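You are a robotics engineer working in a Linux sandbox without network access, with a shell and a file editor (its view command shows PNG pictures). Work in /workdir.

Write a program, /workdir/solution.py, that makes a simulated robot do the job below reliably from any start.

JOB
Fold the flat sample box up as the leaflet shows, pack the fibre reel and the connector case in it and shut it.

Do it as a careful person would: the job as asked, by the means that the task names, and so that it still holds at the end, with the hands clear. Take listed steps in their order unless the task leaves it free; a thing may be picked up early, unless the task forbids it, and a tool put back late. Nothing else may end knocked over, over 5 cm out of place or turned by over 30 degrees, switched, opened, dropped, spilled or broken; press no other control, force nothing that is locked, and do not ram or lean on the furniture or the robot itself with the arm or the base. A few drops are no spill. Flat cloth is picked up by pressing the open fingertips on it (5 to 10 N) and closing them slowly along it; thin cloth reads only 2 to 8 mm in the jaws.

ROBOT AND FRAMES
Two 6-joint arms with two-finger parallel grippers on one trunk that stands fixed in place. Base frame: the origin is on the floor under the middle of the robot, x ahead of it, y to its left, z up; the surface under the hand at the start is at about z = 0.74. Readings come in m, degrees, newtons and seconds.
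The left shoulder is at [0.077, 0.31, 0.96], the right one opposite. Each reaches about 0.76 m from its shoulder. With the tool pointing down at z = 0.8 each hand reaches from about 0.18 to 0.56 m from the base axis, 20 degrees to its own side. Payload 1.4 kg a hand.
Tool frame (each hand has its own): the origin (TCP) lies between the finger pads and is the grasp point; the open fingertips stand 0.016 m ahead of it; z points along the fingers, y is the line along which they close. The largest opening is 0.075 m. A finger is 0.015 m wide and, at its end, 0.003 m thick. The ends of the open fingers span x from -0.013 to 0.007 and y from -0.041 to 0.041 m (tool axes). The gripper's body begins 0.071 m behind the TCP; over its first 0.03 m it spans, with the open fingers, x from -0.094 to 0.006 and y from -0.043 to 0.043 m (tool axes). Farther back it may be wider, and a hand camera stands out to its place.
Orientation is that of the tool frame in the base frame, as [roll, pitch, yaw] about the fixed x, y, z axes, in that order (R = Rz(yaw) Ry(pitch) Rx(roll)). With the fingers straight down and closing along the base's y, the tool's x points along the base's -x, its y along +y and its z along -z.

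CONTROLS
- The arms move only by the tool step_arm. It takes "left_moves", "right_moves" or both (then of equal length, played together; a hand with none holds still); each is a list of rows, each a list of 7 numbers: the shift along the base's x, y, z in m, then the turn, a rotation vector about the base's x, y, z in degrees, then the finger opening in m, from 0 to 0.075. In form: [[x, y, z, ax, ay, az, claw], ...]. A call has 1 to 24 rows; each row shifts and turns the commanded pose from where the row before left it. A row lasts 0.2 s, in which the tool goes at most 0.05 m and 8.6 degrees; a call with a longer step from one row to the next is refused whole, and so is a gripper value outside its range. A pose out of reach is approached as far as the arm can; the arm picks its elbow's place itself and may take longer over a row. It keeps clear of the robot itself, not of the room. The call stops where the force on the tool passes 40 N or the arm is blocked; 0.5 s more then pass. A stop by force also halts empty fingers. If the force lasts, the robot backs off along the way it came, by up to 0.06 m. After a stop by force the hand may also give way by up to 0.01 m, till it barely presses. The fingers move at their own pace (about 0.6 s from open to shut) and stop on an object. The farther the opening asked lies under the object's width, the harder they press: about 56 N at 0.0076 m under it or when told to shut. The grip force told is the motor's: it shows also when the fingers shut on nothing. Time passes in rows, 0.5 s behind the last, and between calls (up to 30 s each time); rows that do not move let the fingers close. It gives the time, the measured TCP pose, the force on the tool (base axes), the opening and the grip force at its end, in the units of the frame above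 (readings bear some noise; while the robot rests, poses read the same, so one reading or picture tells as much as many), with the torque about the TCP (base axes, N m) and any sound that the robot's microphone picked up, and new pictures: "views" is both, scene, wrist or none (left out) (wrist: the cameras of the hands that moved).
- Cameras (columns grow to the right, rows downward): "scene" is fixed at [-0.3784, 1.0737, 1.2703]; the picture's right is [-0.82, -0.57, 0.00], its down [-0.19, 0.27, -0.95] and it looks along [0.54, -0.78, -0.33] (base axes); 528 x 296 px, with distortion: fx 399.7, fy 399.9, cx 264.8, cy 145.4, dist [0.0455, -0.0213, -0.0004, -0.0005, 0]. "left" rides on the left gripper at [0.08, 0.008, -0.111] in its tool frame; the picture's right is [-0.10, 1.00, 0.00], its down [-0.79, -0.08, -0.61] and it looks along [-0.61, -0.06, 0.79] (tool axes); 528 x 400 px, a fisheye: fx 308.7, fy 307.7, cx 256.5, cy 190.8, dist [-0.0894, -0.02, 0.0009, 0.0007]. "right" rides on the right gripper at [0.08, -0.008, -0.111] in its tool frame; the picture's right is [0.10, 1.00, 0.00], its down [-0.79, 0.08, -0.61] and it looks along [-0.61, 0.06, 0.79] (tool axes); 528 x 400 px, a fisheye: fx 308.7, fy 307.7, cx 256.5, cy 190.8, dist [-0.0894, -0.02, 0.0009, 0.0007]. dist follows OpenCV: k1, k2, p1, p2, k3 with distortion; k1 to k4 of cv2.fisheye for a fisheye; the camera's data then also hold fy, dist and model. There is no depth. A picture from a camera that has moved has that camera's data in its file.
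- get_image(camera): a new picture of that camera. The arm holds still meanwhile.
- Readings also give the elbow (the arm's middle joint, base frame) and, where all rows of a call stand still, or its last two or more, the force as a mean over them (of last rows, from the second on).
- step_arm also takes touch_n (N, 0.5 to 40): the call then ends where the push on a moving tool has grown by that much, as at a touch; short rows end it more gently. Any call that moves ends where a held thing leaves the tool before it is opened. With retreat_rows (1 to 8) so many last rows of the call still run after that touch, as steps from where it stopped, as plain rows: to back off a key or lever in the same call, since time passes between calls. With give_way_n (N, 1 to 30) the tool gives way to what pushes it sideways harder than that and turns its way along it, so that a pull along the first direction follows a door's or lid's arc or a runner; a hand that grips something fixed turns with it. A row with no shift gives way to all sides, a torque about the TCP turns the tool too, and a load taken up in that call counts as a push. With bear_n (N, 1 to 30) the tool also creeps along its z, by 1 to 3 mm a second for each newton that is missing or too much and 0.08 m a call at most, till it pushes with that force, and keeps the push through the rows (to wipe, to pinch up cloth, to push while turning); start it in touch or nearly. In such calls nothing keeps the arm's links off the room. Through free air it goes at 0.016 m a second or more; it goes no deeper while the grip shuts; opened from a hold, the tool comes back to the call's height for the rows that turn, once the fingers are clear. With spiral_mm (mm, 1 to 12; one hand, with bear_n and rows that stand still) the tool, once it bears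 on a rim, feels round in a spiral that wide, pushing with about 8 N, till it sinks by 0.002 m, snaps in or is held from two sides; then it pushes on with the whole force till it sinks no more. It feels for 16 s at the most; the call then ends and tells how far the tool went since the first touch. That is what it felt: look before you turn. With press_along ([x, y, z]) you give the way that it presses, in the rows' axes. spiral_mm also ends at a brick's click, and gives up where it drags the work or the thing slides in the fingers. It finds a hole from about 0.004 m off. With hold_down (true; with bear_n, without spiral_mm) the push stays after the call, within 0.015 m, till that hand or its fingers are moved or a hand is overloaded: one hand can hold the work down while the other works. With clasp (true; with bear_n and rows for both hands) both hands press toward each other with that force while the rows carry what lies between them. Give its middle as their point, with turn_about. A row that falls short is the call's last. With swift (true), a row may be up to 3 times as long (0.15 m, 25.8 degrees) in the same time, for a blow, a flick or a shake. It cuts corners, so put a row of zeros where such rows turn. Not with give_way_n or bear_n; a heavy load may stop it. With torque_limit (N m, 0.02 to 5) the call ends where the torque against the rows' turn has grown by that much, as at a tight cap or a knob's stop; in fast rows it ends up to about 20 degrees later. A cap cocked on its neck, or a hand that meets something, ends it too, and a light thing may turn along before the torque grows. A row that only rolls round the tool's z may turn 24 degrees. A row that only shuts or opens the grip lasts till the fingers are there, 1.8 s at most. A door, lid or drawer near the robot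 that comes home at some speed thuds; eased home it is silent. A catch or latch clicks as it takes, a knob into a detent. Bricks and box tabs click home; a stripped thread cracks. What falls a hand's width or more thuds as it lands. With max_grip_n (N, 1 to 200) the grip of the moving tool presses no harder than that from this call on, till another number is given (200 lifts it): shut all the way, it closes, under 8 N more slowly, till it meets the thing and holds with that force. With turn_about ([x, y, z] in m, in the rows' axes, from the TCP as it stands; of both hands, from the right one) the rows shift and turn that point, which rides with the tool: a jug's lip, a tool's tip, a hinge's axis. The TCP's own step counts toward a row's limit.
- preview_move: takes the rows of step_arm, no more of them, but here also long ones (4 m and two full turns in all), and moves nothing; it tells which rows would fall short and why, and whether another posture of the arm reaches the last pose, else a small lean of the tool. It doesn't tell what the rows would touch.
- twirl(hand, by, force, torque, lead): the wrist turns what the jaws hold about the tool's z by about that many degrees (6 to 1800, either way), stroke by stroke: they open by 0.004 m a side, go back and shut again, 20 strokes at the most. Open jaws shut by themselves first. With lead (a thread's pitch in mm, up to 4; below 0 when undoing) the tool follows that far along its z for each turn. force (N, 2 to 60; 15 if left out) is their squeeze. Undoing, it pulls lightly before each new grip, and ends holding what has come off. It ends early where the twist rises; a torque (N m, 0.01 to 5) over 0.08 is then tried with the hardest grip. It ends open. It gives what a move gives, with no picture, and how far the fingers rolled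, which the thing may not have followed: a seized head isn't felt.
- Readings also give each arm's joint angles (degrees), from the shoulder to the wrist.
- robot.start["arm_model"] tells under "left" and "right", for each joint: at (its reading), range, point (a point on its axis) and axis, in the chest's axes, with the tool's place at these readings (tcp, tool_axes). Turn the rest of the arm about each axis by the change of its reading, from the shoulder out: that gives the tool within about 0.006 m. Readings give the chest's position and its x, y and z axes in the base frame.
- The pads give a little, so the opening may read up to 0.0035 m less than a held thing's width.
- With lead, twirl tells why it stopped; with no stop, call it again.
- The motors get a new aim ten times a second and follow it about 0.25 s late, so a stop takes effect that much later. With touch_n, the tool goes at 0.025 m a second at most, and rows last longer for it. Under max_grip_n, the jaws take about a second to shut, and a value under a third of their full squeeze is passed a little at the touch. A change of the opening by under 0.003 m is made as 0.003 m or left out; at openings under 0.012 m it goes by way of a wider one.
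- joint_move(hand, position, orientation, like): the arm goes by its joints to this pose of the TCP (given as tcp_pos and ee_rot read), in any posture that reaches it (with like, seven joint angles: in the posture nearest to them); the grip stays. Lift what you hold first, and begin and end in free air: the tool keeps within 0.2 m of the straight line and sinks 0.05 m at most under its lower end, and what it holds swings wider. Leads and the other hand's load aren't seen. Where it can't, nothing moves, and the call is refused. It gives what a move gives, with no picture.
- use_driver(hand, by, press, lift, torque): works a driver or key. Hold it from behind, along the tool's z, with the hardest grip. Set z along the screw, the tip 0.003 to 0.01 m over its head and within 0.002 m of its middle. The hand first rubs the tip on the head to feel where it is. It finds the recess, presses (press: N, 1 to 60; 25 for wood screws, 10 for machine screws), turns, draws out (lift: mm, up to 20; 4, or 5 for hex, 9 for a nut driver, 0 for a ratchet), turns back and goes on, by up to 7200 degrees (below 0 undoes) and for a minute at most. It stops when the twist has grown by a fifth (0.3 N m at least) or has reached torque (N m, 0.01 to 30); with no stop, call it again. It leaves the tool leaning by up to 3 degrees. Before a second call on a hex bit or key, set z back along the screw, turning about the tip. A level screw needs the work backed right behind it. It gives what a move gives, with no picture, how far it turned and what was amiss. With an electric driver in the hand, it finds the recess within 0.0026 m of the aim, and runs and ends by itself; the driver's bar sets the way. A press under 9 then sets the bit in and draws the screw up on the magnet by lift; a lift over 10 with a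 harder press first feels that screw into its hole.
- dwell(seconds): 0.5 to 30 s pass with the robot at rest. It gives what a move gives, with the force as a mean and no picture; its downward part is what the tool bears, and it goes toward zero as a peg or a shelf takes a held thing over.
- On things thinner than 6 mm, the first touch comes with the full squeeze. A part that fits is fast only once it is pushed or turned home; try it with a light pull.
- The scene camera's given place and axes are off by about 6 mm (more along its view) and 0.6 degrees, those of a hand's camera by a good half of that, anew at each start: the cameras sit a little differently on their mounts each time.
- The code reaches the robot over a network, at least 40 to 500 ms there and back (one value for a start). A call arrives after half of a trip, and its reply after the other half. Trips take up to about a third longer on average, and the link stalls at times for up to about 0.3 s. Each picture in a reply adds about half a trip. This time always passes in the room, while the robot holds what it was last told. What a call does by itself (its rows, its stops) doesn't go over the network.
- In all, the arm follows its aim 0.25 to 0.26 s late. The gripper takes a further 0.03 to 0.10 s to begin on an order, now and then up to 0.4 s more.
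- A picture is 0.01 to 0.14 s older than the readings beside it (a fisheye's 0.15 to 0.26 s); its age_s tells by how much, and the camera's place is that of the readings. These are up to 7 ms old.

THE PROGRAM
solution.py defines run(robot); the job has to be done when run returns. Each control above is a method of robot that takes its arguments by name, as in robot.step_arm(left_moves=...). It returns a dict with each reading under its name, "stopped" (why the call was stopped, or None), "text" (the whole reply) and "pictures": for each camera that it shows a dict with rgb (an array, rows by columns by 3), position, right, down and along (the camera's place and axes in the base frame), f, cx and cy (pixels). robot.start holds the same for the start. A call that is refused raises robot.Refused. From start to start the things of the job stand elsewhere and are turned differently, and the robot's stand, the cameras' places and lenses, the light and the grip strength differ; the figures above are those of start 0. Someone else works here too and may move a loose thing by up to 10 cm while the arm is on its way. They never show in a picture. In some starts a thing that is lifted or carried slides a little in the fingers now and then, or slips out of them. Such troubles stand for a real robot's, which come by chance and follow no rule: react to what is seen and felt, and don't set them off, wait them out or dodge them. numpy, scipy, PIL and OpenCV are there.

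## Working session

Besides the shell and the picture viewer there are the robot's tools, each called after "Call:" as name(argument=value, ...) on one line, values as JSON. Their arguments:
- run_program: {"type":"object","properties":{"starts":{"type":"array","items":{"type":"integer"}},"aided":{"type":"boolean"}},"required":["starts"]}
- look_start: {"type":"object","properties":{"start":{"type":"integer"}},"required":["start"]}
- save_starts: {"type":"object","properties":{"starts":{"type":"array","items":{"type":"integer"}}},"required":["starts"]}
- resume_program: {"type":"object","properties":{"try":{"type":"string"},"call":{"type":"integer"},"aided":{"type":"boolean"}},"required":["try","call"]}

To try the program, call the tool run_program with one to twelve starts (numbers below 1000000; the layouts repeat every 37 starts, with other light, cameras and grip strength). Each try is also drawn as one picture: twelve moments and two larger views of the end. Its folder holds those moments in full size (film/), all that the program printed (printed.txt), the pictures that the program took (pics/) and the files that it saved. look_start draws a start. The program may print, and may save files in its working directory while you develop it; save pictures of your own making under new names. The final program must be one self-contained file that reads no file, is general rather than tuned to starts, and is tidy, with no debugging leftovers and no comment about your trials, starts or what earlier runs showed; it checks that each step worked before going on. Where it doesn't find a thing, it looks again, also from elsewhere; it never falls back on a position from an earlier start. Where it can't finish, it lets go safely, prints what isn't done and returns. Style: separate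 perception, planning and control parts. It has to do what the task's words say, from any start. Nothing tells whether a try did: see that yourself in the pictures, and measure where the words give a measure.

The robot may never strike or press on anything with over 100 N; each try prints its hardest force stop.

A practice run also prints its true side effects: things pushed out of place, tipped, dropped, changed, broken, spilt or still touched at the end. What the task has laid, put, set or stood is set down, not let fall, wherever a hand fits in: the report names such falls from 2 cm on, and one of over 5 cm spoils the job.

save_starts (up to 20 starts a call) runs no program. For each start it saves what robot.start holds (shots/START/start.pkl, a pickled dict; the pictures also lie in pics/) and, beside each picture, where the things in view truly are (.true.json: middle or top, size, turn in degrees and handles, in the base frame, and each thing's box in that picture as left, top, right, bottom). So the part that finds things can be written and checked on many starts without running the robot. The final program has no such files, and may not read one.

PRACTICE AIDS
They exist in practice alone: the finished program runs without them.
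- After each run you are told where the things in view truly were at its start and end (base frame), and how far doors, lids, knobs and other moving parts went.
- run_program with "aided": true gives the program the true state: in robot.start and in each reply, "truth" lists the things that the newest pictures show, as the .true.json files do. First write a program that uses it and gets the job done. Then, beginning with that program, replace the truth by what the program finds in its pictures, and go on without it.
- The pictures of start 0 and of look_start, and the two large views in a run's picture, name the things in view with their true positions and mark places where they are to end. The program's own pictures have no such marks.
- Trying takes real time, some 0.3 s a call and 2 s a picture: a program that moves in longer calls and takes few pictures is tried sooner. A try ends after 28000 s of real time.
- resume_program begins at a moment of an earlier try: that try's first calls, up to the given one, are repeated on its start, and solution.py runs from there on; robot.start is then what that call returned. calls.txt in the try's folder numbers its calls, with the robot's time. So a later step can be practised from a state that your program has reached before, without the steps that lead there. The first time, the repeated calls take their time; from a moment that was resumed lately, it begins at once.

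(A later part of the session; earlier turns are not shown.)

```bash
cd /workdir; cat src/80_job.py; cat src/75_look.py
```

```text
# ---------------------------------------------------------------------------
# The job
# ---------------------------------------------------------------------------

class Job:
    def __init__(self, robot):
        self.rig = Rig(robot)
        self.planner = Planner(self.rig, None, Box(on_table(0, 0, 0)))
        self.tactics = Tactics(self.planner)
        self.worker = Worker(self.rig, self.planner)
        self.lookout = Lookout(self.worker)

    @property
    def box(self):
        return self.planner.box

    @staticmethod
    def insist(condition, trouble):
        if not condition:
            raise Trouble(trouble)

    def position(self, steps, focus):
        """Move the box until it lies well for some steps."""
        for _ in range(4):
            worth, move = self.tactics.place_for(self.box, steps, focus)
            self.worker.note("position", 1000 * worth, move)
            if move is None:
                return
            if isinstance(move, Carry):
                self.lookout.observe(pose=self.worker.carry(move))
            else:
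                self.worker.drag(*move.drags, poses=move.poses)
                self.lookout.observe(pose=move.poses[-1])
            if self.tactics.worth(self.box, steps, worth - 0.004) > worth - 0.004 > -0.03:
                return

    def planned(self, method, name):
        plan = method(self.box, name, self.worker.hold)
        self.worker.note("plan", name, 1000 * plan.worth, plan.stroke, plan.hold, plan.rock)
        if plan.worth < -0.03:
            raise Trouble(f"the hands cannot get at the {kind(name)}")
        return plan

    def ready(self, method, name):
        """Plan a stroke and put the holding hand in place."""
        plan = self.planned(method, name)
        self.worker.press(plan.hold)
        self.planner.tried.append(plan.stroke)
        return plan.stroke

    def lid_ajar(self, least):
        """Bend the lid's crease a little, so that the blank rocks and its edges can be got under."""
        for _ in range(5):
            if self.box.angle("lid") >= least:
                return
            if self.box.angle("lid") < 3.5:
                self.position([(self.tactics.prise, "lid"), (self.tactics.lift, "lid")], (0, 0.2))
                self.lookout.observe({"lid": springs_back(self.worker.prise(self.ready(self.tactics.prise, "lid")))})
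            else:
                self.position([(self.tactics.lift, "lid")], (0, 0.2))
                self.worker.lift(self.ready(self.tactics.lift, "lid"))
                self.lookout.observe({"lid": 26})
        raise Trouble("the lid cannot be lifted")

    def ajar(self, name, least, focus):
        """Bend a flat panel so far that it stays off the table."""
        for _ in range(4):
            if self.box.angle(name) >= least:
                return
            self.lid_ajar(15)
            self.position([(self.tactics.pinch, name)], focus)
            plan, lid = self.planned(self.tactics.pinch, name), self.box.angle("lid")
            self.worker.let_go()
            if plan.rock:
                level = self.box
                self.worker.press(plan.rock)
                self.lookout.observe({each: level.sagged().angle(each) for each in ("lid", "back")}, name, rocked=True)
                plan.stroke.rocking = self.box.rocked().pose @ inv(level.pose)
            self.worker.pinch(plan.stroke, plan.hold)
            self.planner.tried.append(plan.stroke)
            self.lookout.observe({name: 35 if name == "front" else 48, "lid": lid})
        self.insist(self.box.angle(name) >= least, f"the {kind(name)} cannot be lifted")

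    def fold_over(self, name, focus, low, high, end, seconds=0):
        """Crease a panel until it comes to rest between two angles."""
        for _ in range(3):
            if self.box.angle(name) >= low:
                return
            self.position([(self.tactics.sweep, name)], focus)
            self.worker.sweep(self.ready(self.tactics.sweep, name), self.box.angle(name), end, seconds)
            self.lookout.observe({name: (low + high) / 2})
            end = min(174, end + np.clip(((low + high) / 2 - self.box.angle(name)) / 0.85, 0, 10))
        self.insist(self.box.angle(name) > low - 10, f"the {kind(name)} springs back")

    def fold_side(self):
        """Fold up a side that is not yet up; of two, the one that is easier to get at."""
        sides = [side for side in SIDES if self.box.angle(side) < 70]
        if sides:
            name = max(sides, key=lambda side: 1 if len(sides) == 1 or self.box.angle(side) > 12 else self.tactics.place_for(
                self.box, [(self.tactics.pinch, side)], (side[1] * 0.06, 0), 0)[0])
            self.ajar(name, 12, (name[1] * 0.06, 0))
            self.fold_over(name, (name[1] * 0.06, 0), 82, 96, 158)

    def fold_tuck(self, name, *details):
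        """Crease a wing or the flap of the lid."""
        focus = (0, 0.24) if name == "flap" else (name[1] * 0.06, 0.2)
        self.ajar(name, 30, focus)
        self.fold_over(name, focus, *details)

    def square(self, name, slack):
        """Set a side upright again that leans."""
        if abs(self.box.angle(name) - 90) > slack:
            self.position([(self.tactics.square, name)], (name[1] * 0.06, 0))
            self.worker.carry(self.planned(self.tactics.square, name).stroke)
            self.lookout.observe({name: (self.box.angle(name) + 180) / 3})

    def tuck_ear(self, name, slack=0):
        """Turn an ear in. The back wall only gets past ears that have come all the way round."""
        low, high, end, seconds = (79, 93, 161, 0) if name in FRONT_EARS else (88, 100, 171, 1)
        for _ in range(3):
            if self.box.angle(name) >= low - slack:
                return
            self.position([(self.tactics.tuck, name)], (name[1] * 0.06, -0.07 if name in FRONT_EARS else 0.07))
            self.square(("side", name[1]), 18)
            self.worker.tuck(self.ready(self.tactics.tuck, name), self.box.angle(name), end, seconds)
            self.lookout.observe({name: (low + high) / 2})
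            end, seconds = min(174, end + 8), seconds + 2
        self.insist(self.box.angle(name) > low - 10, f"a {kind(name)} does not stay in")

    def roll_front(self):
        """Raise the front wall and roll the inner wall over, till its tabs are in their slots."""
        rolled = {"inner": 100, "rim": 80, "front": 89}
        for _ in range(3):
            for ear in FRONT_EARS:
                self.tuck_ear(ear, 10)
            for side in SIDES:
                self.square(side, 6)
            self.ajar("front", 15, (0, -0.06))
            self.position([(self.tactics.roll, "front")], (0, -0.06))
            clicks = self.worker.roll(self.ready(self.tactics.roll, "front"), self.box)
            self.lookout.observe(rolled)
            if clicks > 1 or clicks and self.box.rolled():
                self.planner.box = self.box.folded(rolled)
                return
        self.insist(self.box.rolled(), "the tabs of the front wall do not catch")

    def raise_back(self):
        """Crease the back wall so that it stays half up, with the lid above it."""
        for _ in range(3):
            for ear in BACK_EARS:
                self.tuck_ear(ear, 4)
            self.position([(self.tactics.raise_back, "back"), (self.tactics.shut, "back")], (0, 0.06))
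            stroke = self.ready(self.tactics.raise_back, "back")
            reached = self.worker.raise_back(stroke)
            self.worker.release_back(stroke)
            self.lookout.observe({"back": 38, "lid": 32} if reached > 80 else {"back": 20, "lid": 50})
            if reached > 80 and self.box.angle("back") > 20:
                return
            for ear in BACK_EARS:
                self.lookout.observe({ear: 80})
        self.insist(self.box.angle("back") > 20, "the back wall does not stay up")

    def shut(self):
        """Shut the lid, with the wings and the flap inside, and see that it stays down."""
        for _ in range(4):
            self.position([(self.tactics.shut, "back")], (0, 0.03))
            plan = self.planned(self.tactics.shut, "back")
            self.worker.let_go()
            self.worker.shut(plan.stroke, plan.horn, plan.hold, self.box.angle("flap"))
            self.rig.robot.dwell(seconds=5)
            self.lookout.observe({"lid": 92, "back": 88, "flap": 87})
            if self.box.angle("back") + self.box.angle("lid") > 172:
                return
        raise Trouble("the lid does not stay down")

    def transfer(self, item, arrived, targets, remedy):
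        """Bring an item to one of the places that a function gives. It is looked at from just above before and after."""
        worker, remedied = self.worker, False
        worker.let_go()
        for _ in range(8):
            if arrived(item):
                return
            plan = self.tactics.transfer(self.box, item, targets(item))
            move, expected = plan.stroke, item.pose
            if plan.worth < (-0.05 if remedied else -0.005) or move is None:
                remedied = True
                remedy(item)
                continue
            self.worker.note("transfer", item.name, 1000 * plan.worth, move.hand, 1000 * move.target[:2, 3], 1000 * max(pose[2, 3] - TABLE_Z for pose in move.way))
            worker.retire(other(move.hand))
            worker.go(move.hand, move.goal(item.pose, OPEN, 0.055))
            if self.lookout.check(item, move.hand) and norm(to_vector(inv(expected) @ item.pose) * (1, 1, 1, 0.1, 0.1, 0.1)) < 0.02:
                self.worker.note("moved", 1000 * (item.pose - expected)[:2, 3])
                worker.transfer(move)
                self.lookout.check(item, move.hand)
                self.worker.note("landed", 1000 * (item.pose - move.target)[:2, 3])
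        self.insist(arrived(item), f"the {item.name} cannot be carried")

    def draw_near(self, item):
        """Slide an item that cannot be taken toward the robot."""
        drag = self.tactics.draw_near(item)
        if drag is None:
            raise Trouble(f"the {item.name} is out of reach")
        self.worker.drag(drag)
        item.pose = frame(drag.path[-1] - drag.path[0]) @ item.pose
        self.lookout.locate(item)

    def put_aside(self):
        """Find the items and clear the middle of the table of them."""
        planner, pictures = self.planner, self.lookout.pictures
        plain, first = plan_view(pictures, "plain", (0.4, -0.42), 0.25, 0.005, TABLE_Z)
        plain = cv2.blur(plain, (25, 25))
        for name in Item.SIZES:
            item = Item(name, on_table(0.45, -0.2, 0))
            self.lookout.locate(item, pictures * (name not in planner.items))
            planner.items[name] = item

        def places(item):
            nearest = max(0.28, planner.room.edge[0, 3] + 0.055)
            spots = [np.array([nearest + x, y, TABLE_Z]) for x in np.arange(0, 0.22, 0.035) for y in (-0.405, -0.435, -0.465, -0.5)]
            spots = [spot for spot in spots if all(norm(each.pose[:3, 3] - spot) > 0.09 for each in planner.items.values() if each is not item)]
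            liked = nearest + 0.105 * (item.name == "case")
            costs = [0.05 * (1 - plain[tuple(((spot[:2] - first) / 0.005).astype(int))]) + 0.05 * abs(spot[1] + 0.435)
                     + 0.05 * abs(spot[0] - liked) for spot in spots]
            turns = (0, 1, 2, 3) if item.name == "case" else np.arange(0, 4, 0.5)
            return [(on_table(*spots[i][:2], np.pi / 2 * quarters), costs[i] - min(costs)) for i in np.argsort(costs)[:5] for quarters in turns]

        for item in sorted(planner.items.values(), key=lambda item: norm(item.pose[:2, 3] - (0.3, -0.4))):
            self.transfer(item, lambda item: item.pose[1, 3] < -0.385, places, self.draw_near)

    def pack(self):
        """Lay the case along one wall of the box and the reel beside it."""
        planner = self.planner
        for name in sorted(planner.items):
            self.transfer(planner.items[name], lambda item: item.lies_in(self.box), lambda item: self.tactics.places_in(self.box, item),
                          lambda item: self.position([(self.tactics.pack, each) for each in planner.items], (0, 0)))
            planner.packed[name] = Item(name, inv(self.box.pose) @ planner.items.pop(name).pose)
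            self.lookout.observe(name="floor")

    def steps(self):
        """The steps of the job, each with its title."""
        steps = [("looking round", self.lookout.survey), ("clearing the table", self.put_aside),
                 ("loosening the lid", partial(self.lid_ajar, 22))]
        steps += [("raising a side", self.fold_side)] * 2
        steps += [(f"tucking in a {kind(ear)}", partial(self.tuck_ear, ear)) for ear in FRONT_EARS + BACK_EARS]
        steps += [("rolling the front wall", self.roll_front)]
        steps += [("creasing a wing", partial(self.fold_tuck, wing, 87, 105, 172, 2)) for wing in WINGS]
        steps += [("creasing the flap", partial(self.fold_tuck, "flap", 55, 75, 128))]
        return steps + [("raising the back wall", self.raise_back), ("packing", self.pack), ("shutting the lid", self.shut)]

    def attempt(self, title, step):
        """Do a step; after trouble, let go, look again and start it over. Tells whether it is done."""
        self.planner.tried.clear()
        for again in range(3):
            try:
                if again:
                    self.worker.withdraw()
                    if step != self.lookout.survey:
                        self.lookout.observe()
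                step()
                return True
            except (Trouble, self.rig.robot.Refused) as trouble:
                print(f"Trouble in {title}: {trouble}.")
        return False

    def run(self):
        steps = self.steps()
        try:
            while steps and self.attempt(*steps[0]):
                steps.pop(0)
        finally:
            with suppress(Trouble):
                self.worker.withdraw()
            print("Not done: " + ", ".join(title for title, _ in steps) + "." if steps else "The box is folded, packed and shut.")


def run(robot):
    Job(robot).run()
# ---------------------------------------------------------------------------
# Looking: the cameras go where they see, and the planner's beliefs follow
# ---------------------------------------------------------------------------

class Lookout:
    def __init__(self, worker):
        self.worker, self.rig, self.planner = worker, worker.rig, worker.planner
        self.pictures = []

    def look_at(self, focus, groups, hands=HANDS, distances=(0.16, 0.21), avoid=(), enough=0.45):
        """Bring a free hand to a good view of groups of points, away from some earlier ones, and take a picture."""
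        worker, rig = self.worker, self.rig
        stances = list(product(range(0, 360, 45), (0, 20, -15), [0], distances))

        def merit(hand, q):
            camera = rig.camera(hand, q)
            return (0.6 * np.mean([self.planner.box.shows(points, camera) for points in groups])
                    - 0.05 * abs(q - rig.servos[hand].aim).max() - 0.3 * camera[2, 3]
                    - sum(2 * max(0, 0.18 - norm(camera[:3, 3] - seen.pose[:3, 3])) for seen in avoid))

        for _ in range(2):
            views = [(share + merit(hand, q), share, hand, goal) for hand in hands if not (worker.hold and worker.hold.hand == hand)
                     for share, goal, q in self.planner.viewpoints(hand, focus, groups, stances)]
            _, share, hand, goal = max(views, key=lambda view: view[0], default=(0, 0, None, None))
            if share > enough or not self.clear_the_view(hand):
                break
        if hand is None:
            return rig.look(hands[-1])
        worker.go(hand, goal)
        return rig.look(hand)

    def clear_the_view(self, looking):
        return any([self.worker.retire(hand) for hand in HANDS if hand != looking])

    def look_around(self, x, y, hand):
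        """A picture of the table about a place, from high up."""
        points = np.array(list(product(x + np.linspace(-0.12, 0.12, 5), y + np.linspace(-0.2, 0.2, 7), [TABLE_Z])))
        return self.look_at(np.array([x, y, TABLE_Z]), [points], [hand], (0.2, 0.25))

    def survey(self):
        """Find the blank, calibrate both arms by it, and find the leaflet and the table's edge."""
        rig, planner, scene = self.rig, self.planner, self.rig.look_from_afar()
        self.pictures = [rig.look(hand) for hand in HANDS]
        edge = find_edge(self.pictures + [rig.first_pictures[hand] for hand in HANDS])[0]
        planner.room = Room(edge, frame((-0.03, 0, 0)) @ find_leaflet([scene])[0])
        for place in ((0.4, 0.25, "left"), (0.4, -0.1, "right"), (0.4, 0.05, "left"), None):
            pose, score = search_blank(self.pictures + [scene])
            if score > 0.5:
                break
            if place is None:
                raise Trouble("the flat box is not to be seen")
            self.pictures.append(self.look_around(*place))
        planner.box = Box(pose)
        rig.calibration.begin(pose)
        postures = {hand: [] for hand in HANDS}
        for hand, count in (("left", 5), ("right", 6), ("left", 1)):
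            self.worker.retire(other(hand))
            self.calibrate(hand, count, postures[hand])
        self.worker.note("sights", len(rig.calibration.sightings), 10 * rig.calibration.solve())
        if rig.calibration.solve() > 16:
            raise Trouble("the flat box has been moved")
        planner.box = Box(rig.calibration.place)
        self.pictures.append(self.look_around(0.42, -0.3, "right"))
        for picture in self.pictures:
            picture.pose = rig.camera(picture.hand, picture.joints)
        leaflet, score = find_leaflet(self.pictures, frame((0.03, 0, 0)) @ planner.room.leaflet)
        self.worker.note("leaflet", 1000 * planner.room.leaflet[:2, 3], 1000 * leaflet[:2, 3], 100 * score)
        planner.room = Room(find_edge(self.pictures)[0], leaflet if score > 0.03 else planner.room.leaflet)

    def calibrate(self, hand, count, taken):
        """Look at the blank from postures that differ as much as can be from those taken so far."""
        rig, calibration, fitted = self.rig, self.rig.calibration, 0
        stances = list(product(range(0, 360, 30), (-12, 10, 28), (-18, 0, 18), (0.11, 0.18)))
        nearest = np.clip(apply(inv(calibration.place), (0.39, 0.02, TABLE_Z))[1], -0.06, 0.19)
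        views = [view for y in (nearest, 0.6 * nearest + 0.025) for view in self.planner.viewpoints(
            hand, apply(calibration.place, (0, y, 0)), [apply(calibration.place, BLANK_EDGE[0][::5])], stances)]
        views = [view for view in views if view[0] > 0.55 * max(view[0] for view in views) and view[2][2] > np.radians(48)]
        for _ in range((count + 4) * bool(views)):
            _, goal, q = max(views, key=lambda view: view[0] * min(
                [norm((view[2] - seen) * (1.5, 1.5, 1.5, 1, 1, 0.5)) for seen in taken] or [1 / (1 + norm(view[2] - rig.servos[hand].aim))]))
            taken.append(q)
            self.worker.go(hand, goal)
            picture = rig.look(hand)
            self.pictures.append(picture)
            fit = fit_blank(picture, search_blank([picture], calibration.place)[0])
            if fit is not None:
                calibration.add(hand, picture.joints, *fit)
                fitted += 1
            if fitted == count:
                break
        if 2 * fitted < count:
            raise Trouble(f"the {hand} camera cannot make out the flat box")

    def observe(self, folds=(), name=None, pose=None, rocked=False):
        """Bring the belief about the box up to date after a move that should have given it some folds or a pose.

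        One panel, by default the first of the folds, is looked at above all. A doubtful fit gets more views."""
        planner, before, folds = self.planner, self.planner.box, dict(folds)
        name = name or next(iter(folds), None)
        planner.box = before.at(before.pose if pose is None else pose).folded(folds)
        tracker, pictures = Tracker(before, planner.box, folds, rocked), []
        if not rocked:
            self.worker.let_go()
        for least in (0.72, 0.62, 0.5):
            box = planner.box
            groups = [box.corners()] + ([box.outline(name)] if name else [])
            focus = np.mean([box.middle()] + [group.mean(0) for group in groups[1:] * 2], axis=0)
            pictures.append(self.look_at(focus, groups, avoid=pictures, enough=0.3 if rocked else 0.7))
            fit = tracker.fit(pictures[-1])
            self.worker.note("fit", 100 * fit.quality(), name and 100 * fit.quality(name), fit.doubts.get(name))
            if fit.quality() > 0.4:
                planner.box = fit.box
            sure = name not in folds or len(pictures) > 1 or fit.doubts[name] < 3.5 and fit.quality(name) > 0.5
            if fit.quality() > least and sure:
                return
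        if fit.quality() <= 0.4:
            raise Trouble("the box is not to be made out")

    def check(self, item, hand):
        """Look at an item from where a hand is, or else search for it; tells whether it was seen from there."""
        pose, score = find_item(item, [self.rig.look(hand)])
        if score > 0.5:
            item.seen_at(pose)
        else:
            self.locate(item)
        return score > 0.5

    def locate(self, item, pictures=()):
        """Find an item in some pictures or else in new ones: where it was or seems to be, and then anywhere."""
        pictures = list(pictures)
        pose, score = find_item(item, pictures, True) if pictures else (item.pose, 0)
        x, y = (pose if score > 0.3 else item.pose)[:2, 3]
        for place in ((min(x, 0.55), y, "right"), (0.42, -0.3, "right"), (0.45, -0.05, "right"), (0.42, 0.1, "left")):
            if score > 0.5:
                break
            pictures.append(self.look_around(*place))
            pose, score = max((find_item(item, seen, True) for seen in (pictures, pictures[-1:])), key=lambda found: found[1])
        if score < 0.35:
            raise Trouble(f"the {item.name} is not to be seen")
        item.seen_at(pose)
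```

```bash
cd /workdir; cat src/62_ways.py
```

```text
CREASE_MOMENT = 1.25    # N m for each metre of crease

# kind of panel: reach from crease to edge, length of crease, places along it, places of the holding hand
FOLDS = {
    "side": (0.043, 0.146, (-0.04, 0, 0.03), (0.06, 0.085), (-0.045, 0, 0.045)),
    "wing": (0.035, 0.132, (-0.012, 0.015, 0.04), (0.055, 0.08), (-0.025, 0.005, 0.04)),
    "flap": (0.035, 0.12, (-0.045, 0, 0.045), (0.055, 0.07), (-0.045, 0, 0.045)),
    "front": (0.0915, 0.174, (-0.015, 0.015), (0.06, 0.085), (-0.045, 0, 0.045)),
    "lid": (0.178, 0.164, (-0.035, 0, 0.035), (0.018,), (-0.035, 0, 0.035)),
    "back": (0.221, 0.173, (-0.04, 0, 0.04), (0.03, 0.06), (-0.045, 0, 0.045)),
}


def kind(name):
    return name[0] if isinstance(name, tuple) else name


class Hold:
    """Shut fingers that press a spot of the card onto the table. Until then the spot stands off by `sprung`."""

    FINE = 0.0001

    def __init__(self, hand, spot, rotation, press, cost=0.0):
        self.hand, self.spot, self.rotation, self.press, self.cost = hand, spot, rotation, press, cost
        self.corner = lowest_corner(rotation)
        self.sprung = np.zeros(3)

    def goal(self, height=0.0, force=(0, 0, 0), sprung=0.0):
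        point = self.spot + height * UP + sprung * self.sprung
        return Goal(placed(point, self.rotation, self.corner), 0.0, force, self.corner)

    def pressing(self, against=(0, 0, 0)):
        """Press, and meet the level part of a force that the other hand puts on the card."""
        along = self.rotation[:, 2] * 0.3 * self.press * max(0, 1 - norm(against) / 3)
        return self.goal(0, (along - against) * (1, 1, 0) - self.press * UP)

    def keys(self):
        return [self.pressing()]

    @classmethod
    def options(cls, hand, spots, press):
        s = 1 if hand == "left" else -1
        for spot, direction, angle, camera in product(spots, (75, 105, 135), (12, 27, 40), (-90, 90, 180)):
            yield cls(hand, spot, tilted(s * direction, angle, s * (direction + camera)), press, 0.0001 * angle)


class Drag(Hold):
    """Fingers that press on a thing and slide it over the table, along a path of points."""

    def __init__(self, hand, path, rotation, cost=0.0):
        super().__init__(hand, path[0], rotation, 8.0, cost)
        self.path = np.asarray(path)

    def sliding(self, share):
        marks = np.linspace(0, 1, len(self.path))
        point, before, after = np.array([np.interp([share, share - 0.05, share + 0.05], marks, axis) for axis in self.path.T]).T
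        force = self.press * (0.55 * (after - before) / (norm(after - before) + 0.0003) - UP)
        return Goal(placed(point, self.rotation, self.corner), 0.0, force, self.corner)

    def keys(self):
        return [self.sliding(share) for share in (0, 0.5, 1)]

    @classmethod
    def options(cls, hand, paths):
        s = 1 if hand == "left" else -1
        for (rank, path), angle, camera in product(enumerate(paths), (3, 15, 28), (90, 135, 180, 225)):
            x, y, _ = np.mean(path, axis=0)
            yield cls(hand, path, tilted(np.degrees(np.arctan2(0.3 * s - y, 0.06 - x)), angle, s * camera), 0.0002 * angle + 0.0005 * rank)


class Slide:
    """One hand that drags the flat box to another pose, or two that also turn it."""

    def __init__(self, poses, *drags):
        self.poses, self.drags = poses, drags


class Carry:
    """Fingers that take a standing wall by its faces and lead the box to another pose."""

    FINE, OPENING = 0.0002, 0.034

    def __init__(self, hand, box, grasp, opening, poses, cost=0.0):
        self.hand, self.box, self.grasp, self.opening, self.poses, self.cost = hand, box, grasp, opening, poses, cost

    def goal(self, pose, height=0.0, width=0.0):
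        return Goal(frame(height * UP) @ pose @ self.grasp, width)

    def keys(self):
        poses = self.poses[:1] + self.poses[::max(1, len(self.poses) // 3)][1:] + self.poses[-1:]
        return [Goal(pose @ self.grasp, self.OPENING if i else self.opening, box=self.box.at(pose)) for i, pose in enumerate(poses)]

    @classmethod
    def options(cls, hand, box, wall, poses):
        opening = min(OPEN, cls.OPENING + 1.6 * WALL * abs(np.cos(np.radians(box.angle(wall)))))
        for along, camera, lean in product((0, -0.04, 0.04), (90, -90), (0, -18, 18)):
            grasp = box.crease(wall, along) @ placed((0.003 * (wall == "front"), 0, 0.02), ry(2) @ stance(camera, lean))
            yield cls(hand, box, inv(box.pose) @ grasp, opening, poses, 0.0002 * abs(lean) + 0.02 * abs(along))


class Stroke:
    """The way of the fingertips round a crease, in the crease's frame; angles are the panel's."""

    FINE, STEER, FIRST = 0.0005, 0, 1.0
    MIDDLE = np.array([0.001, 0, TIP])

    def __init__(self, hand, crease, length, moment, camera, tilt, lean, cost=0.0):
        self.hand, self.crease, self.length, self.moment, self.cost = hand, crease, length, moment, cost
        self.camera, self.tilt, self.lean = camera, tilt, lean

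    def resembles(self, option):
        return type(option) is type(self) and (option.hand, option.camera, option.lean) == (self.hand, self.camera, self.lean)

    def rotation(self, angle):
        return ry(-self.tilt) @ stance(self.camera, self.lean)

    def ahead(self, direction, angle=0):
        """How far the shut fingertips reach from their middle in a direction."""
        along = self.rotation(angle)[::2].T @ direction
        return abs(along[:2]) @ (0.006, 0.003)

    def goal(self, tip, force=(0, 0), angle=0):
        pose = self.crease @ placed((tip[0], 0, tip[1]), self.rotation(angle), self.MIDDLE)
        return Goal(pose, 0.0, self.crease[:3, :3] @ (force[0], 0, force[1]))

    def tip_of(self, tool):
        return apply(inv(self.crease) @ tool, self.MIDDLE)[::2]

    @staticmethod
    def axes(angle):
        """Directions out along the panel and round the crease."""
        cosine, sine = np.cos(np.radians(angle)), np.sin(np.radians(angle))
        return np.array([-cosine, sine]), np.array([sine, cosine])

    def behind(self, angle, radius):
        """Where the fingertips are when they push on the panel's outer face."""
        out, onward = self.axes(angle)
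        return radius * out - (CARD / 2 + self.ahead(onward, angle)) * onward

    def progress(self, tool, near):
        """The angle, near a guess, that the stroke has come to, and how far the tool is off its way there."""
        angles = near + np.arange(-40, 25, 0.5)
        misses = [norm(self.tip_of(self.pushing(angle).pose) - self.tip_of(tool)) for angle in angles]
        return angles[np.argmin(misses)], min(misses)

    def force(self, angle, inward, share=1.0):
        out, onward = self.axes(angle)
        return share * self.moment / self.length * onward - inward * out


class Prise(Stroke):
    """Upright fingertips bear on the cut edge of a long flat panel and lift it by friction."""

    TOP, GRIP = 26, 6.5

    def offset(self):
        return np.array([-self.ahead((1, 0)), self.ahead((0, -1))])

    def tip(self, angle):
        out, onward = self.axes(angle)
        return self.length * out - CARD / 2 * onward + self.offset()

    def keys(self):
        return [self.goal(self.tip(0) - (0.012, 0)), self.goal(self.tip(14), self.force(14, self.GRIP, 1.2)),
                self.goal(self.tip(self.TOP), self.force(self.TOP, self.GRIP, 0.82))]

    @classmethod
    def options(cls, hand, crease, length, moment):
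        for camera in (90, -90):
            yield cls(hand, crease, length, moment, camera, -1, 0)


class Lift(Stroke):
    """Slanting fingers stand on the table under a panel's edge and lift the edge that lies on them."""

    INSIDE, LYING, TOP = 0.014, 0.012, 60

    def low(self, inside=INSIDE):
        """The tips on the table, so far inside the edge of the flat panel."""
        return np.array([inside - self.length - self.ahead((1, 0)), self.ahead((0, -1)) - CARD / 2])

    def anchored(self):
        goal = self.goal(self.low() - (0, 0.001))
        return Goal(goal.pose, 0.0, 3 * goal.pose[:3, 2])

    def start(self):
        """About the angle of the panel when its edge lies on the fingers and its crease on the table."""
        return np.degrees(self.LYING / self.length)

    def tip(self, angle):
        return self.low() + self.length * (self.axes(angle)[0] - self.axes(self.start())[0])

    def pushing(self, angle, share=1.0):
        inward = np.interp(angle + self.tilt, (45, 90), (1.1, 0.5)) * self.moment / self.length
        return self.goal(self.tip(angle), self.force(angle, max(inward * min(share, 1.5), 0.3), share))

    def keys(self):
        return [self.goal(self.low(-0.022) + (0, 0.03)), self.anchored(),
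                self.pushing(self.start() + 5), self.pushing(self.TOP)]

    @classmethod
    def options(cls, hand, crease, length, moment):
        for camera, tilt, lean in product((90, -90), (45, 35), (0, 15, -15)):
            yield cls(hand, crease, length, moment, camera, tilt, lean, 0.0002 * (45 - tilt + abs(lean)))


class Pinch(Stroke):
    """Slanting open fingers go round an edge that stands off the table, shut on it and turn its panel up.

    `rocking` is the motion by which the box has been tipped to get the edge off the table.
    The turn goes round the panel's crease, or round the next one, which lies `root` beyond it."""

    DEPTH, SHORT = 0.017, 0.022

    def __init__(self, *arguments, start, turn, root, rocking):
        super().__init__(*arguments)
        self.start, self.turn, self.root, self.rocking = start, turn, root, rocking
        self.aligned = 90 - self.tilt

    def forked(self, angle, below=0.0, above=0.0, short=0.0):
        """The lower finger at the edge and the upper fingertip on the panel, or with these gaps, or short of it."""
        (up, across), (out, onward) = self.axes(self.aligned), self.axes(angle)
        slant = np.radians(max(self.aligned - angle, 0))
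        width = min(self.DEPTH * np.tan(slant) + CARD / np.cos(slant) + below + above, OPEN)
        tip = self.length * out - CARD / 2 * onward - self.DEPTH * up + (width / 2 - below) * across - (short, 0)
        return Goal(self.rocking @ self.goal(tip).pose, width)

    def fork(self, short=0.0):
        return self.forked(self.start, 0.008, 0.028, short)

    def turned(self, share):
        pivot = self.crease @ frame((self.root, 0, 0))
        pose = inv(self.rocking) @ self.forked(self.aligned).pose
        return Goal(frame(0.002 * UP) @ pivot @ frame((0, 0, 0), ry(share * self.turn)) @ inv(pivot) @ pose, 0.0)

    def keys(self):
        return [self.fork(self.SHORT), self.fork(), self.forked(self.aligned), self.turned(0), self.turned(1)]

    @classmethod
    def options(cls, hand, crease, length, **details):
        for camera, tilt, lean, end in product((90, -90), (45, 35, 29), (0, 17, -17), (105, 85)):
            cost = 0.0001 * ((45 - tilt) ** 2 / 8 + abs(lean) + (105 - end) / 2)
            yield cls(hand, crease, length, 0, camera, tilt, lean, cost, turn=end + tilt - 90, **details)


class Sweep(Stroke):
    """The fingers reach under a lifted panel and lay it over, flat onto its parent."""

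    STEER, FIRST, depth = 350, 0.85, 0.012

    def tip(self, angle):
        flush = 99 - self.tilt
        if angle >= flush:
            return self.behind(angle, self.length - self.depth)
        out, onward = self.axes(angle)
        up, forward = self.axes(flush)
        return self.length * out - CARD / 2 * onward - self.depth * up - self.ahead(forward) * forward

    def pushing(self, angle, share=1.0):
        return self.goal(self.tip(angle), self.force(angle - 6, 0, 1.08 * share * self.length / (self.length - self.depth)))

    def keys(self):
        return [self.pushing(45, 0), self.pushing(105), self.pushing(165)]

    @classmethod
    def options(cls, hand, crease, length, moment):
        for camera, tilt, lean in product((90, -90), (22, 33, 10), (0, 18, -18)):
            yield cls(hand, crease, length, moment, camera, tilt, lean, 0.0001 * (abs(22 - tilt) + abs(lean)))


class Tuck(Stroke):
    """The fingertips lead an ear round its upright crease. They push it low, to spare the side."""

    def rotation(self, angle):
        down = -np.sign(self.crease[2, 1])
        upright = np.array([[1, 0, 0], [0, 0, down], [0, -down, 0]])
        tilt = np.interp(angle, (50, 135), (16, -11))
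        return rx(down * tilt) @ rz(down * self.lean) @ ry(self.camera) @ upright

    def pushing(self, angle, share=1.0):
        return self.goal(self.behind(angle, self.length), self.force(angle, 0, share), angle)

    def ready(self, angle):
        return self.goal(self.behind(angle, self.length) - 0.024 * self.axes(angle)[1], angle=angle)

    def keys(self):
        return [self.ready(-30), self.pushing(90), self.pushing(160)]

    @classmethod
    def options(cls, hand, crease, length, moment):
        for camera, lean in product((0, -25, 25), (-3, -14, -25)):
            yield cls(hand, crease, length, moment, camera, 0, lean, 0.0001 * (abs(camera) + abs(lean + 12)))


class Roll(Stroke):
    """The inner finger of the open hand raises the front wall and rolls the inner wall over,
    while the outer finger backs the front wall. The angle is that of the inner wall."""

    RIM, RADIUS, DEPTH, THICK, SEAT = 0.0068, 0.029, 0.012, 0.009, 17

    def rotation(self, angle):
        return ry(-np.interp(angle, (200, 255), (self.tilt, 0))) @ stance(self.camera, self.lean)

    def pushing(self, angle, share=1.0):
        wall = min(angle, 90)
        out, onward = self.axes(angle)
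        rim = WALL * self.axes(wall)[0] + self.RIM * self.axes((wall + angle) / 2)[0]
        rotation = self.rotation(angle)
        across, up = ry(-np.interp(angle, (200, 255), (self.tilt, 0)))[::2, ::2].T
        if angle < 99 - self.tilt:
            tip = rim + (self.RADIUS + self.DEPTH) * out - self.DEPTH * self.axes(99 - self.tilt)[0]
        else:
            tip = rim + self.RADIUS * out
        pad = tip - CARD / 2 * onward - 0.003 * across * (across @ onward > 0)
        backing = pad[0] + CARD / 2 + np.interp(angle, (180, 215), (0.009, 0))
        width = 0.048 if angle < 180 else np.clip(backing / across[0], 0.0095, 0.048)
        middle = pad - across * width / 2
        lever = np.interp(angle, (80, 110), (self.length, self.RADIUS + self.RIM))
        push = self.moment / lever * onward - np.interp(angle, (30, 70, 120), (3, 1.5, 0)) * out
        if angle > 150:
            push = np.array([max(push[0], 0) + 1, push[1]])
        pose = self.crease @ placed((middle[0], 0, middle[1]), rotation, self.MIDDLE)
        return Goal(pose, width, share * self.crease[:3, :3] @ (push[0], 0, push[1]))

    def astride(self, height, width, force=(0, 0), tilt=0):
        """The fingers on both sides of the rolled wall, the outer one at its face."""
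        middle = self.crease @ frame((width / 2 - CARD / 2, 0, 0.028), ry(tilt))
        pose = middle @ placed((0, 0, height - 0.028), self.rotation(270), self.MIDDLE)
        return Goal(pose, width if width > self.THICK else 0.0, self.crease[:3, :3] @ (force[0], 0, force[1]))

    def seating(self, tilt):
        """Shut on the wall and leaning inward, the hand draws the inner wall down, and its tabs into their slots."""
        return self.astride(0.014, self.THICK, (0, -2), tilt)

    def keys(self):
        return [self.pushing(angle) for angle in (20, 90, 170)] + [self.astride(0.003, 0.029), self.seating(self.SEAT)]

    @classmethod
    def options(cls, hand, crease, length, moment):
        for camera, lean in product((90, -90), (0, 15, -15)):
            yield cls(hand, crease, length, moment, camera, 14, lean, 0.0002 * abs(lean))


class Raise(Stroke):
    """The fingertips raise the back wall by the lid's hinge.

    The angle is the back wall's. A lid that lies too low for the hand is first lifted by its edge."""

    NEAR = 0.009

    def __init__(self, *arguments, box):
        super().__init__(*arguments)
        self.box = box
        self.rest, self.roomy = box.angle("back") + box.angle("lid"), 116 - self.tilt
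        self.low = self.rest < self.roomy - 12
        self.start = box.angle("back") + 0.18 * max(0, self.roomy - self.rest)
        edge = apply(inv(self.crease), box.on("lid", 0, FLAP_Y))
        self.depth = np.clip((edge[2] - 0.009) / np.cos(np.radians(self.tilt)), 0.02, 0.045)

    def on_lid(self, wall, lid, tip, push, pull):
        """A goal for angles of the back wall and of the lid from level; the tip is given from the lid's hinge."""
        out, onward = self.axes(lid)
        goal = self.goal(WALL * self.axes(wall)[0] + tip, push * (onward + pull * out), lid)
        goal.box = self.box.folded({"back": wall, "lid": lid - wall})
        return goal

    def lifting(self, lid):
        wall = np.interp(lid, (self.rest, self.roomy), (self.box.angle("back"), self.start))
        flush, push = 104 - self.tilt, 0.8 * self.moment / LID * np.clip((lid - self.rest) / 25, 0, 1)
        if lid >= flush:
            return self.on_lid(wall, lid, self.behind(lid, LID - self.depth), 1.3 * push, 0)
        up, forward = self.axes(flush)
        tip = LID * self.axes(lid)[0] - self.depth * up - (self.ahead(forward) + CARD / 2) * forward
        return self.on_lid(wall, lid, tip, push, np.interp(lid, (30, flush), (-0.6, 0)))

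    def sliding(self, radius, drag=0.6):
        push = 0.55 * self.moment / max(radius, 0.045)
        return self.on_lid(self.start, self.roomy, self.behind(self.roomy, radius), push, -drag)

    def pushing(self, angle, share=1.0):
        lid = max(self.roomy + 0.3 * (angle - self.start), angle + max(self.box.angle("lid"), 28) + 7)
        lever = self.NEAR + WALL * np.cos(np.radians(lid - angle))
        return self.on_lid(angle, lid, self.behind(lid, self.NEAR), share * self.moment / lever,
                           np.interp(lid - angle, (35, 60), (0.15, 0.4)))

    def ready(self):
        goal = self.lifting(self.rest) if self.low else self.pushing(self.start, 0)
        return Goal(frame(-0.02 * self.crease[:3, 0]) @ goal.pose, 0.0, box=self.box.folded({"lid": 90}))

    def keys(self):
        pushes = [self.pushing(angle) for angle in (self.start + 12, 90)]
        pushes[0].box = pushes[1].box
        return [self.ready()] + [self.lifting(self.roomy)] * int(self.low) + pushes

    @classmethod
    def options(cls, hand, crease, length, moment, **details):
        for camera, tilt, lean in product((90, -90), (45, 36), (0, 18, -18)):
            yield cls(hand, crease, length, moment, camera, tilt, lean, 0.0002 * (45 - tilt + abs(lean) / 2), **details)


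class Shut(Stroke):
    """The fingertips push the lid, and with it the back wall, over the box. The angle is the lid's from the table."""

    STEER, RADIUS, WAITING = 150, 0.05, 144

    def __init__(self, *arguments, box):
        super().__init__(*arguments)
        self.box, self.start = box, box.angle("back") + box.angle("lid")

    def rotation(self, angle):
        return ry(-np.interp(angle, (95, 165), (self.tilt, 32))) @ stance(self.camera, self.lean)

    def wall(self, angle):
        return np.interp(angle, (min(self.start, 140), 145, 160), (self.box.angle("back"), 88, 90))

    def bearing(self, angle, force):
        goal = self.goal(WALL * self.axes(self.wall(angle))[0] + self.behind(angle, self.RADIUS), force, angle)
        goal.box = self.box.folded({"back": self.wall(angle), "lid": angle - self.wall(angle)})
        return goal

    def pushing(self, angle, share=1.0):
        out, onward = self.axes(angle)
        lever = self.RADIUS + WALL * np.cos(np.radians(angle - self.wall(angle)))
        return self.bearing(angle, 0.85 * share * self.moment / lever * (onward + 0.15 * out))

    def keys(self):
        return [self.pushing(max(self.start, 75), 0), self.pushing(120), self.bearing(165, (5.5, -10)), self.bearing(180, (3, -15))]

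    @classmethod
    def options(cls, hand, crease, length, moment, **details):
        for camera, tilt, lean in product((90, -90), (45, 36), (0, 18, -18)):
            yield cls(hand, crease, length, moment, camera, tilt, lean, 0.0002 * (45 - tilt + abs(lean) / 2), **details)


class Shoehorn(Stroke):
    """Fingers at the front wall. They hold the box by its rim, then catch the edge of the springy flap
    on their face and lead it in behind the rim. The angle is their tilt away from the lid."""

    LEANING = 38

    def rotation(self, angle):
        return ry(angle) @ stance(self.camera, self.lean)

    def hold(self):
        return Hold(self.hand, apply(self.crease, (0.151, 0, 0.0445)), self.goal((0, 0), angle=self.LEANING).pose[:3, :3], 9)

    def stages(self, lid, flap):
        """Rows of: the lid's angle, the force of the hand on the lid (2), and the tips (2), force (2) and tilt of this one."""
        landing = max(lid, 156)
        out, onward = self.axes(landing + flap)
        up, forward = self.axes(90 + self.LEANING)
        edge = (0, WALL) + LID * self.axes(landing)[0] + TUCK * out - CARD / 2 * onward
        first, bent = edge - 0.01 * up + 0.0046 * forward, np.array([0.139, 0.055])
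        push = np.interp(flap, (45, 70, 90), (4.2, 3, 1.5))
        return np.array([(lid, 1.3, -2, *first, 0, 0, self.LEANING),
                         (landing, 2.2, -5.5, *first, -0.9, 1.2, self.LEANING),
                         (landing + 1, 1.8 + 0.7 * push, -6.5, *(first + bent) / 2, -0.7 * push, 1.5, 30),
                         (160, 2.2 + push, -8, *bent, -push, 1.8, 20),
                         (163, 2.2 + push, -9, 0.139, 0.049, -push, 2, 10),
                         (168, 2.2 + push, -12, 0.139, 0.049, -push, 2.5, 10),
                         (174, 5, -15, 0.14, 0.049, -2.5, 2.5, 10)])

    def leading(self, stage, shift=(0, 0)):
        return self.goal(stage[3:5] + shift, stage[5:7], stage[7])

    def keys(self):
        return [self.hold().pressing(), self.leading(self.stages(150, 65)[-2])]

    @classmethod
    def options(cls, hand, crease):
        for camera, lean in product((90, -90), (0, 15, -15)):
            yield cls(hand, crease, 0, 0, camera, 0, lean, 0.0002 * abs(lean))


class Transfer:
    """Fingers that take an item by its sides and set it down elsewhere, by way of some poses."""

    FINE = 0.0002

    def __init__(self, hand, item, grasp, target, cost=0.0):
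        self.hand, self.item, self.grasp, self.target, self.cost = hand, item, grasp, target, cost
        self.loose, self.way = item.size[1] + 0.012, []

    def goal(self, pose, width, height=0.0):
        return Goal(frame(height * UP) @ pose @ self.grasp, width)

    def keys(self):
        return [self.goal(self.item.pose, OPEN), self.goal(self.target, self.loose),
                self.goal(self.target, self.loose, 0.04)]

    @staticmethod
    def grasps(item):
        for camera, lean in product(range(0, 360, 30 if item.name == "reel" else 180), (0, 15, -15, 30, -28, 45, -40)):
            yield placed((0, 0, 0.012), stance(camera, lean), (0, 0, 0.008)), 0.0001 * abs(lean)
```

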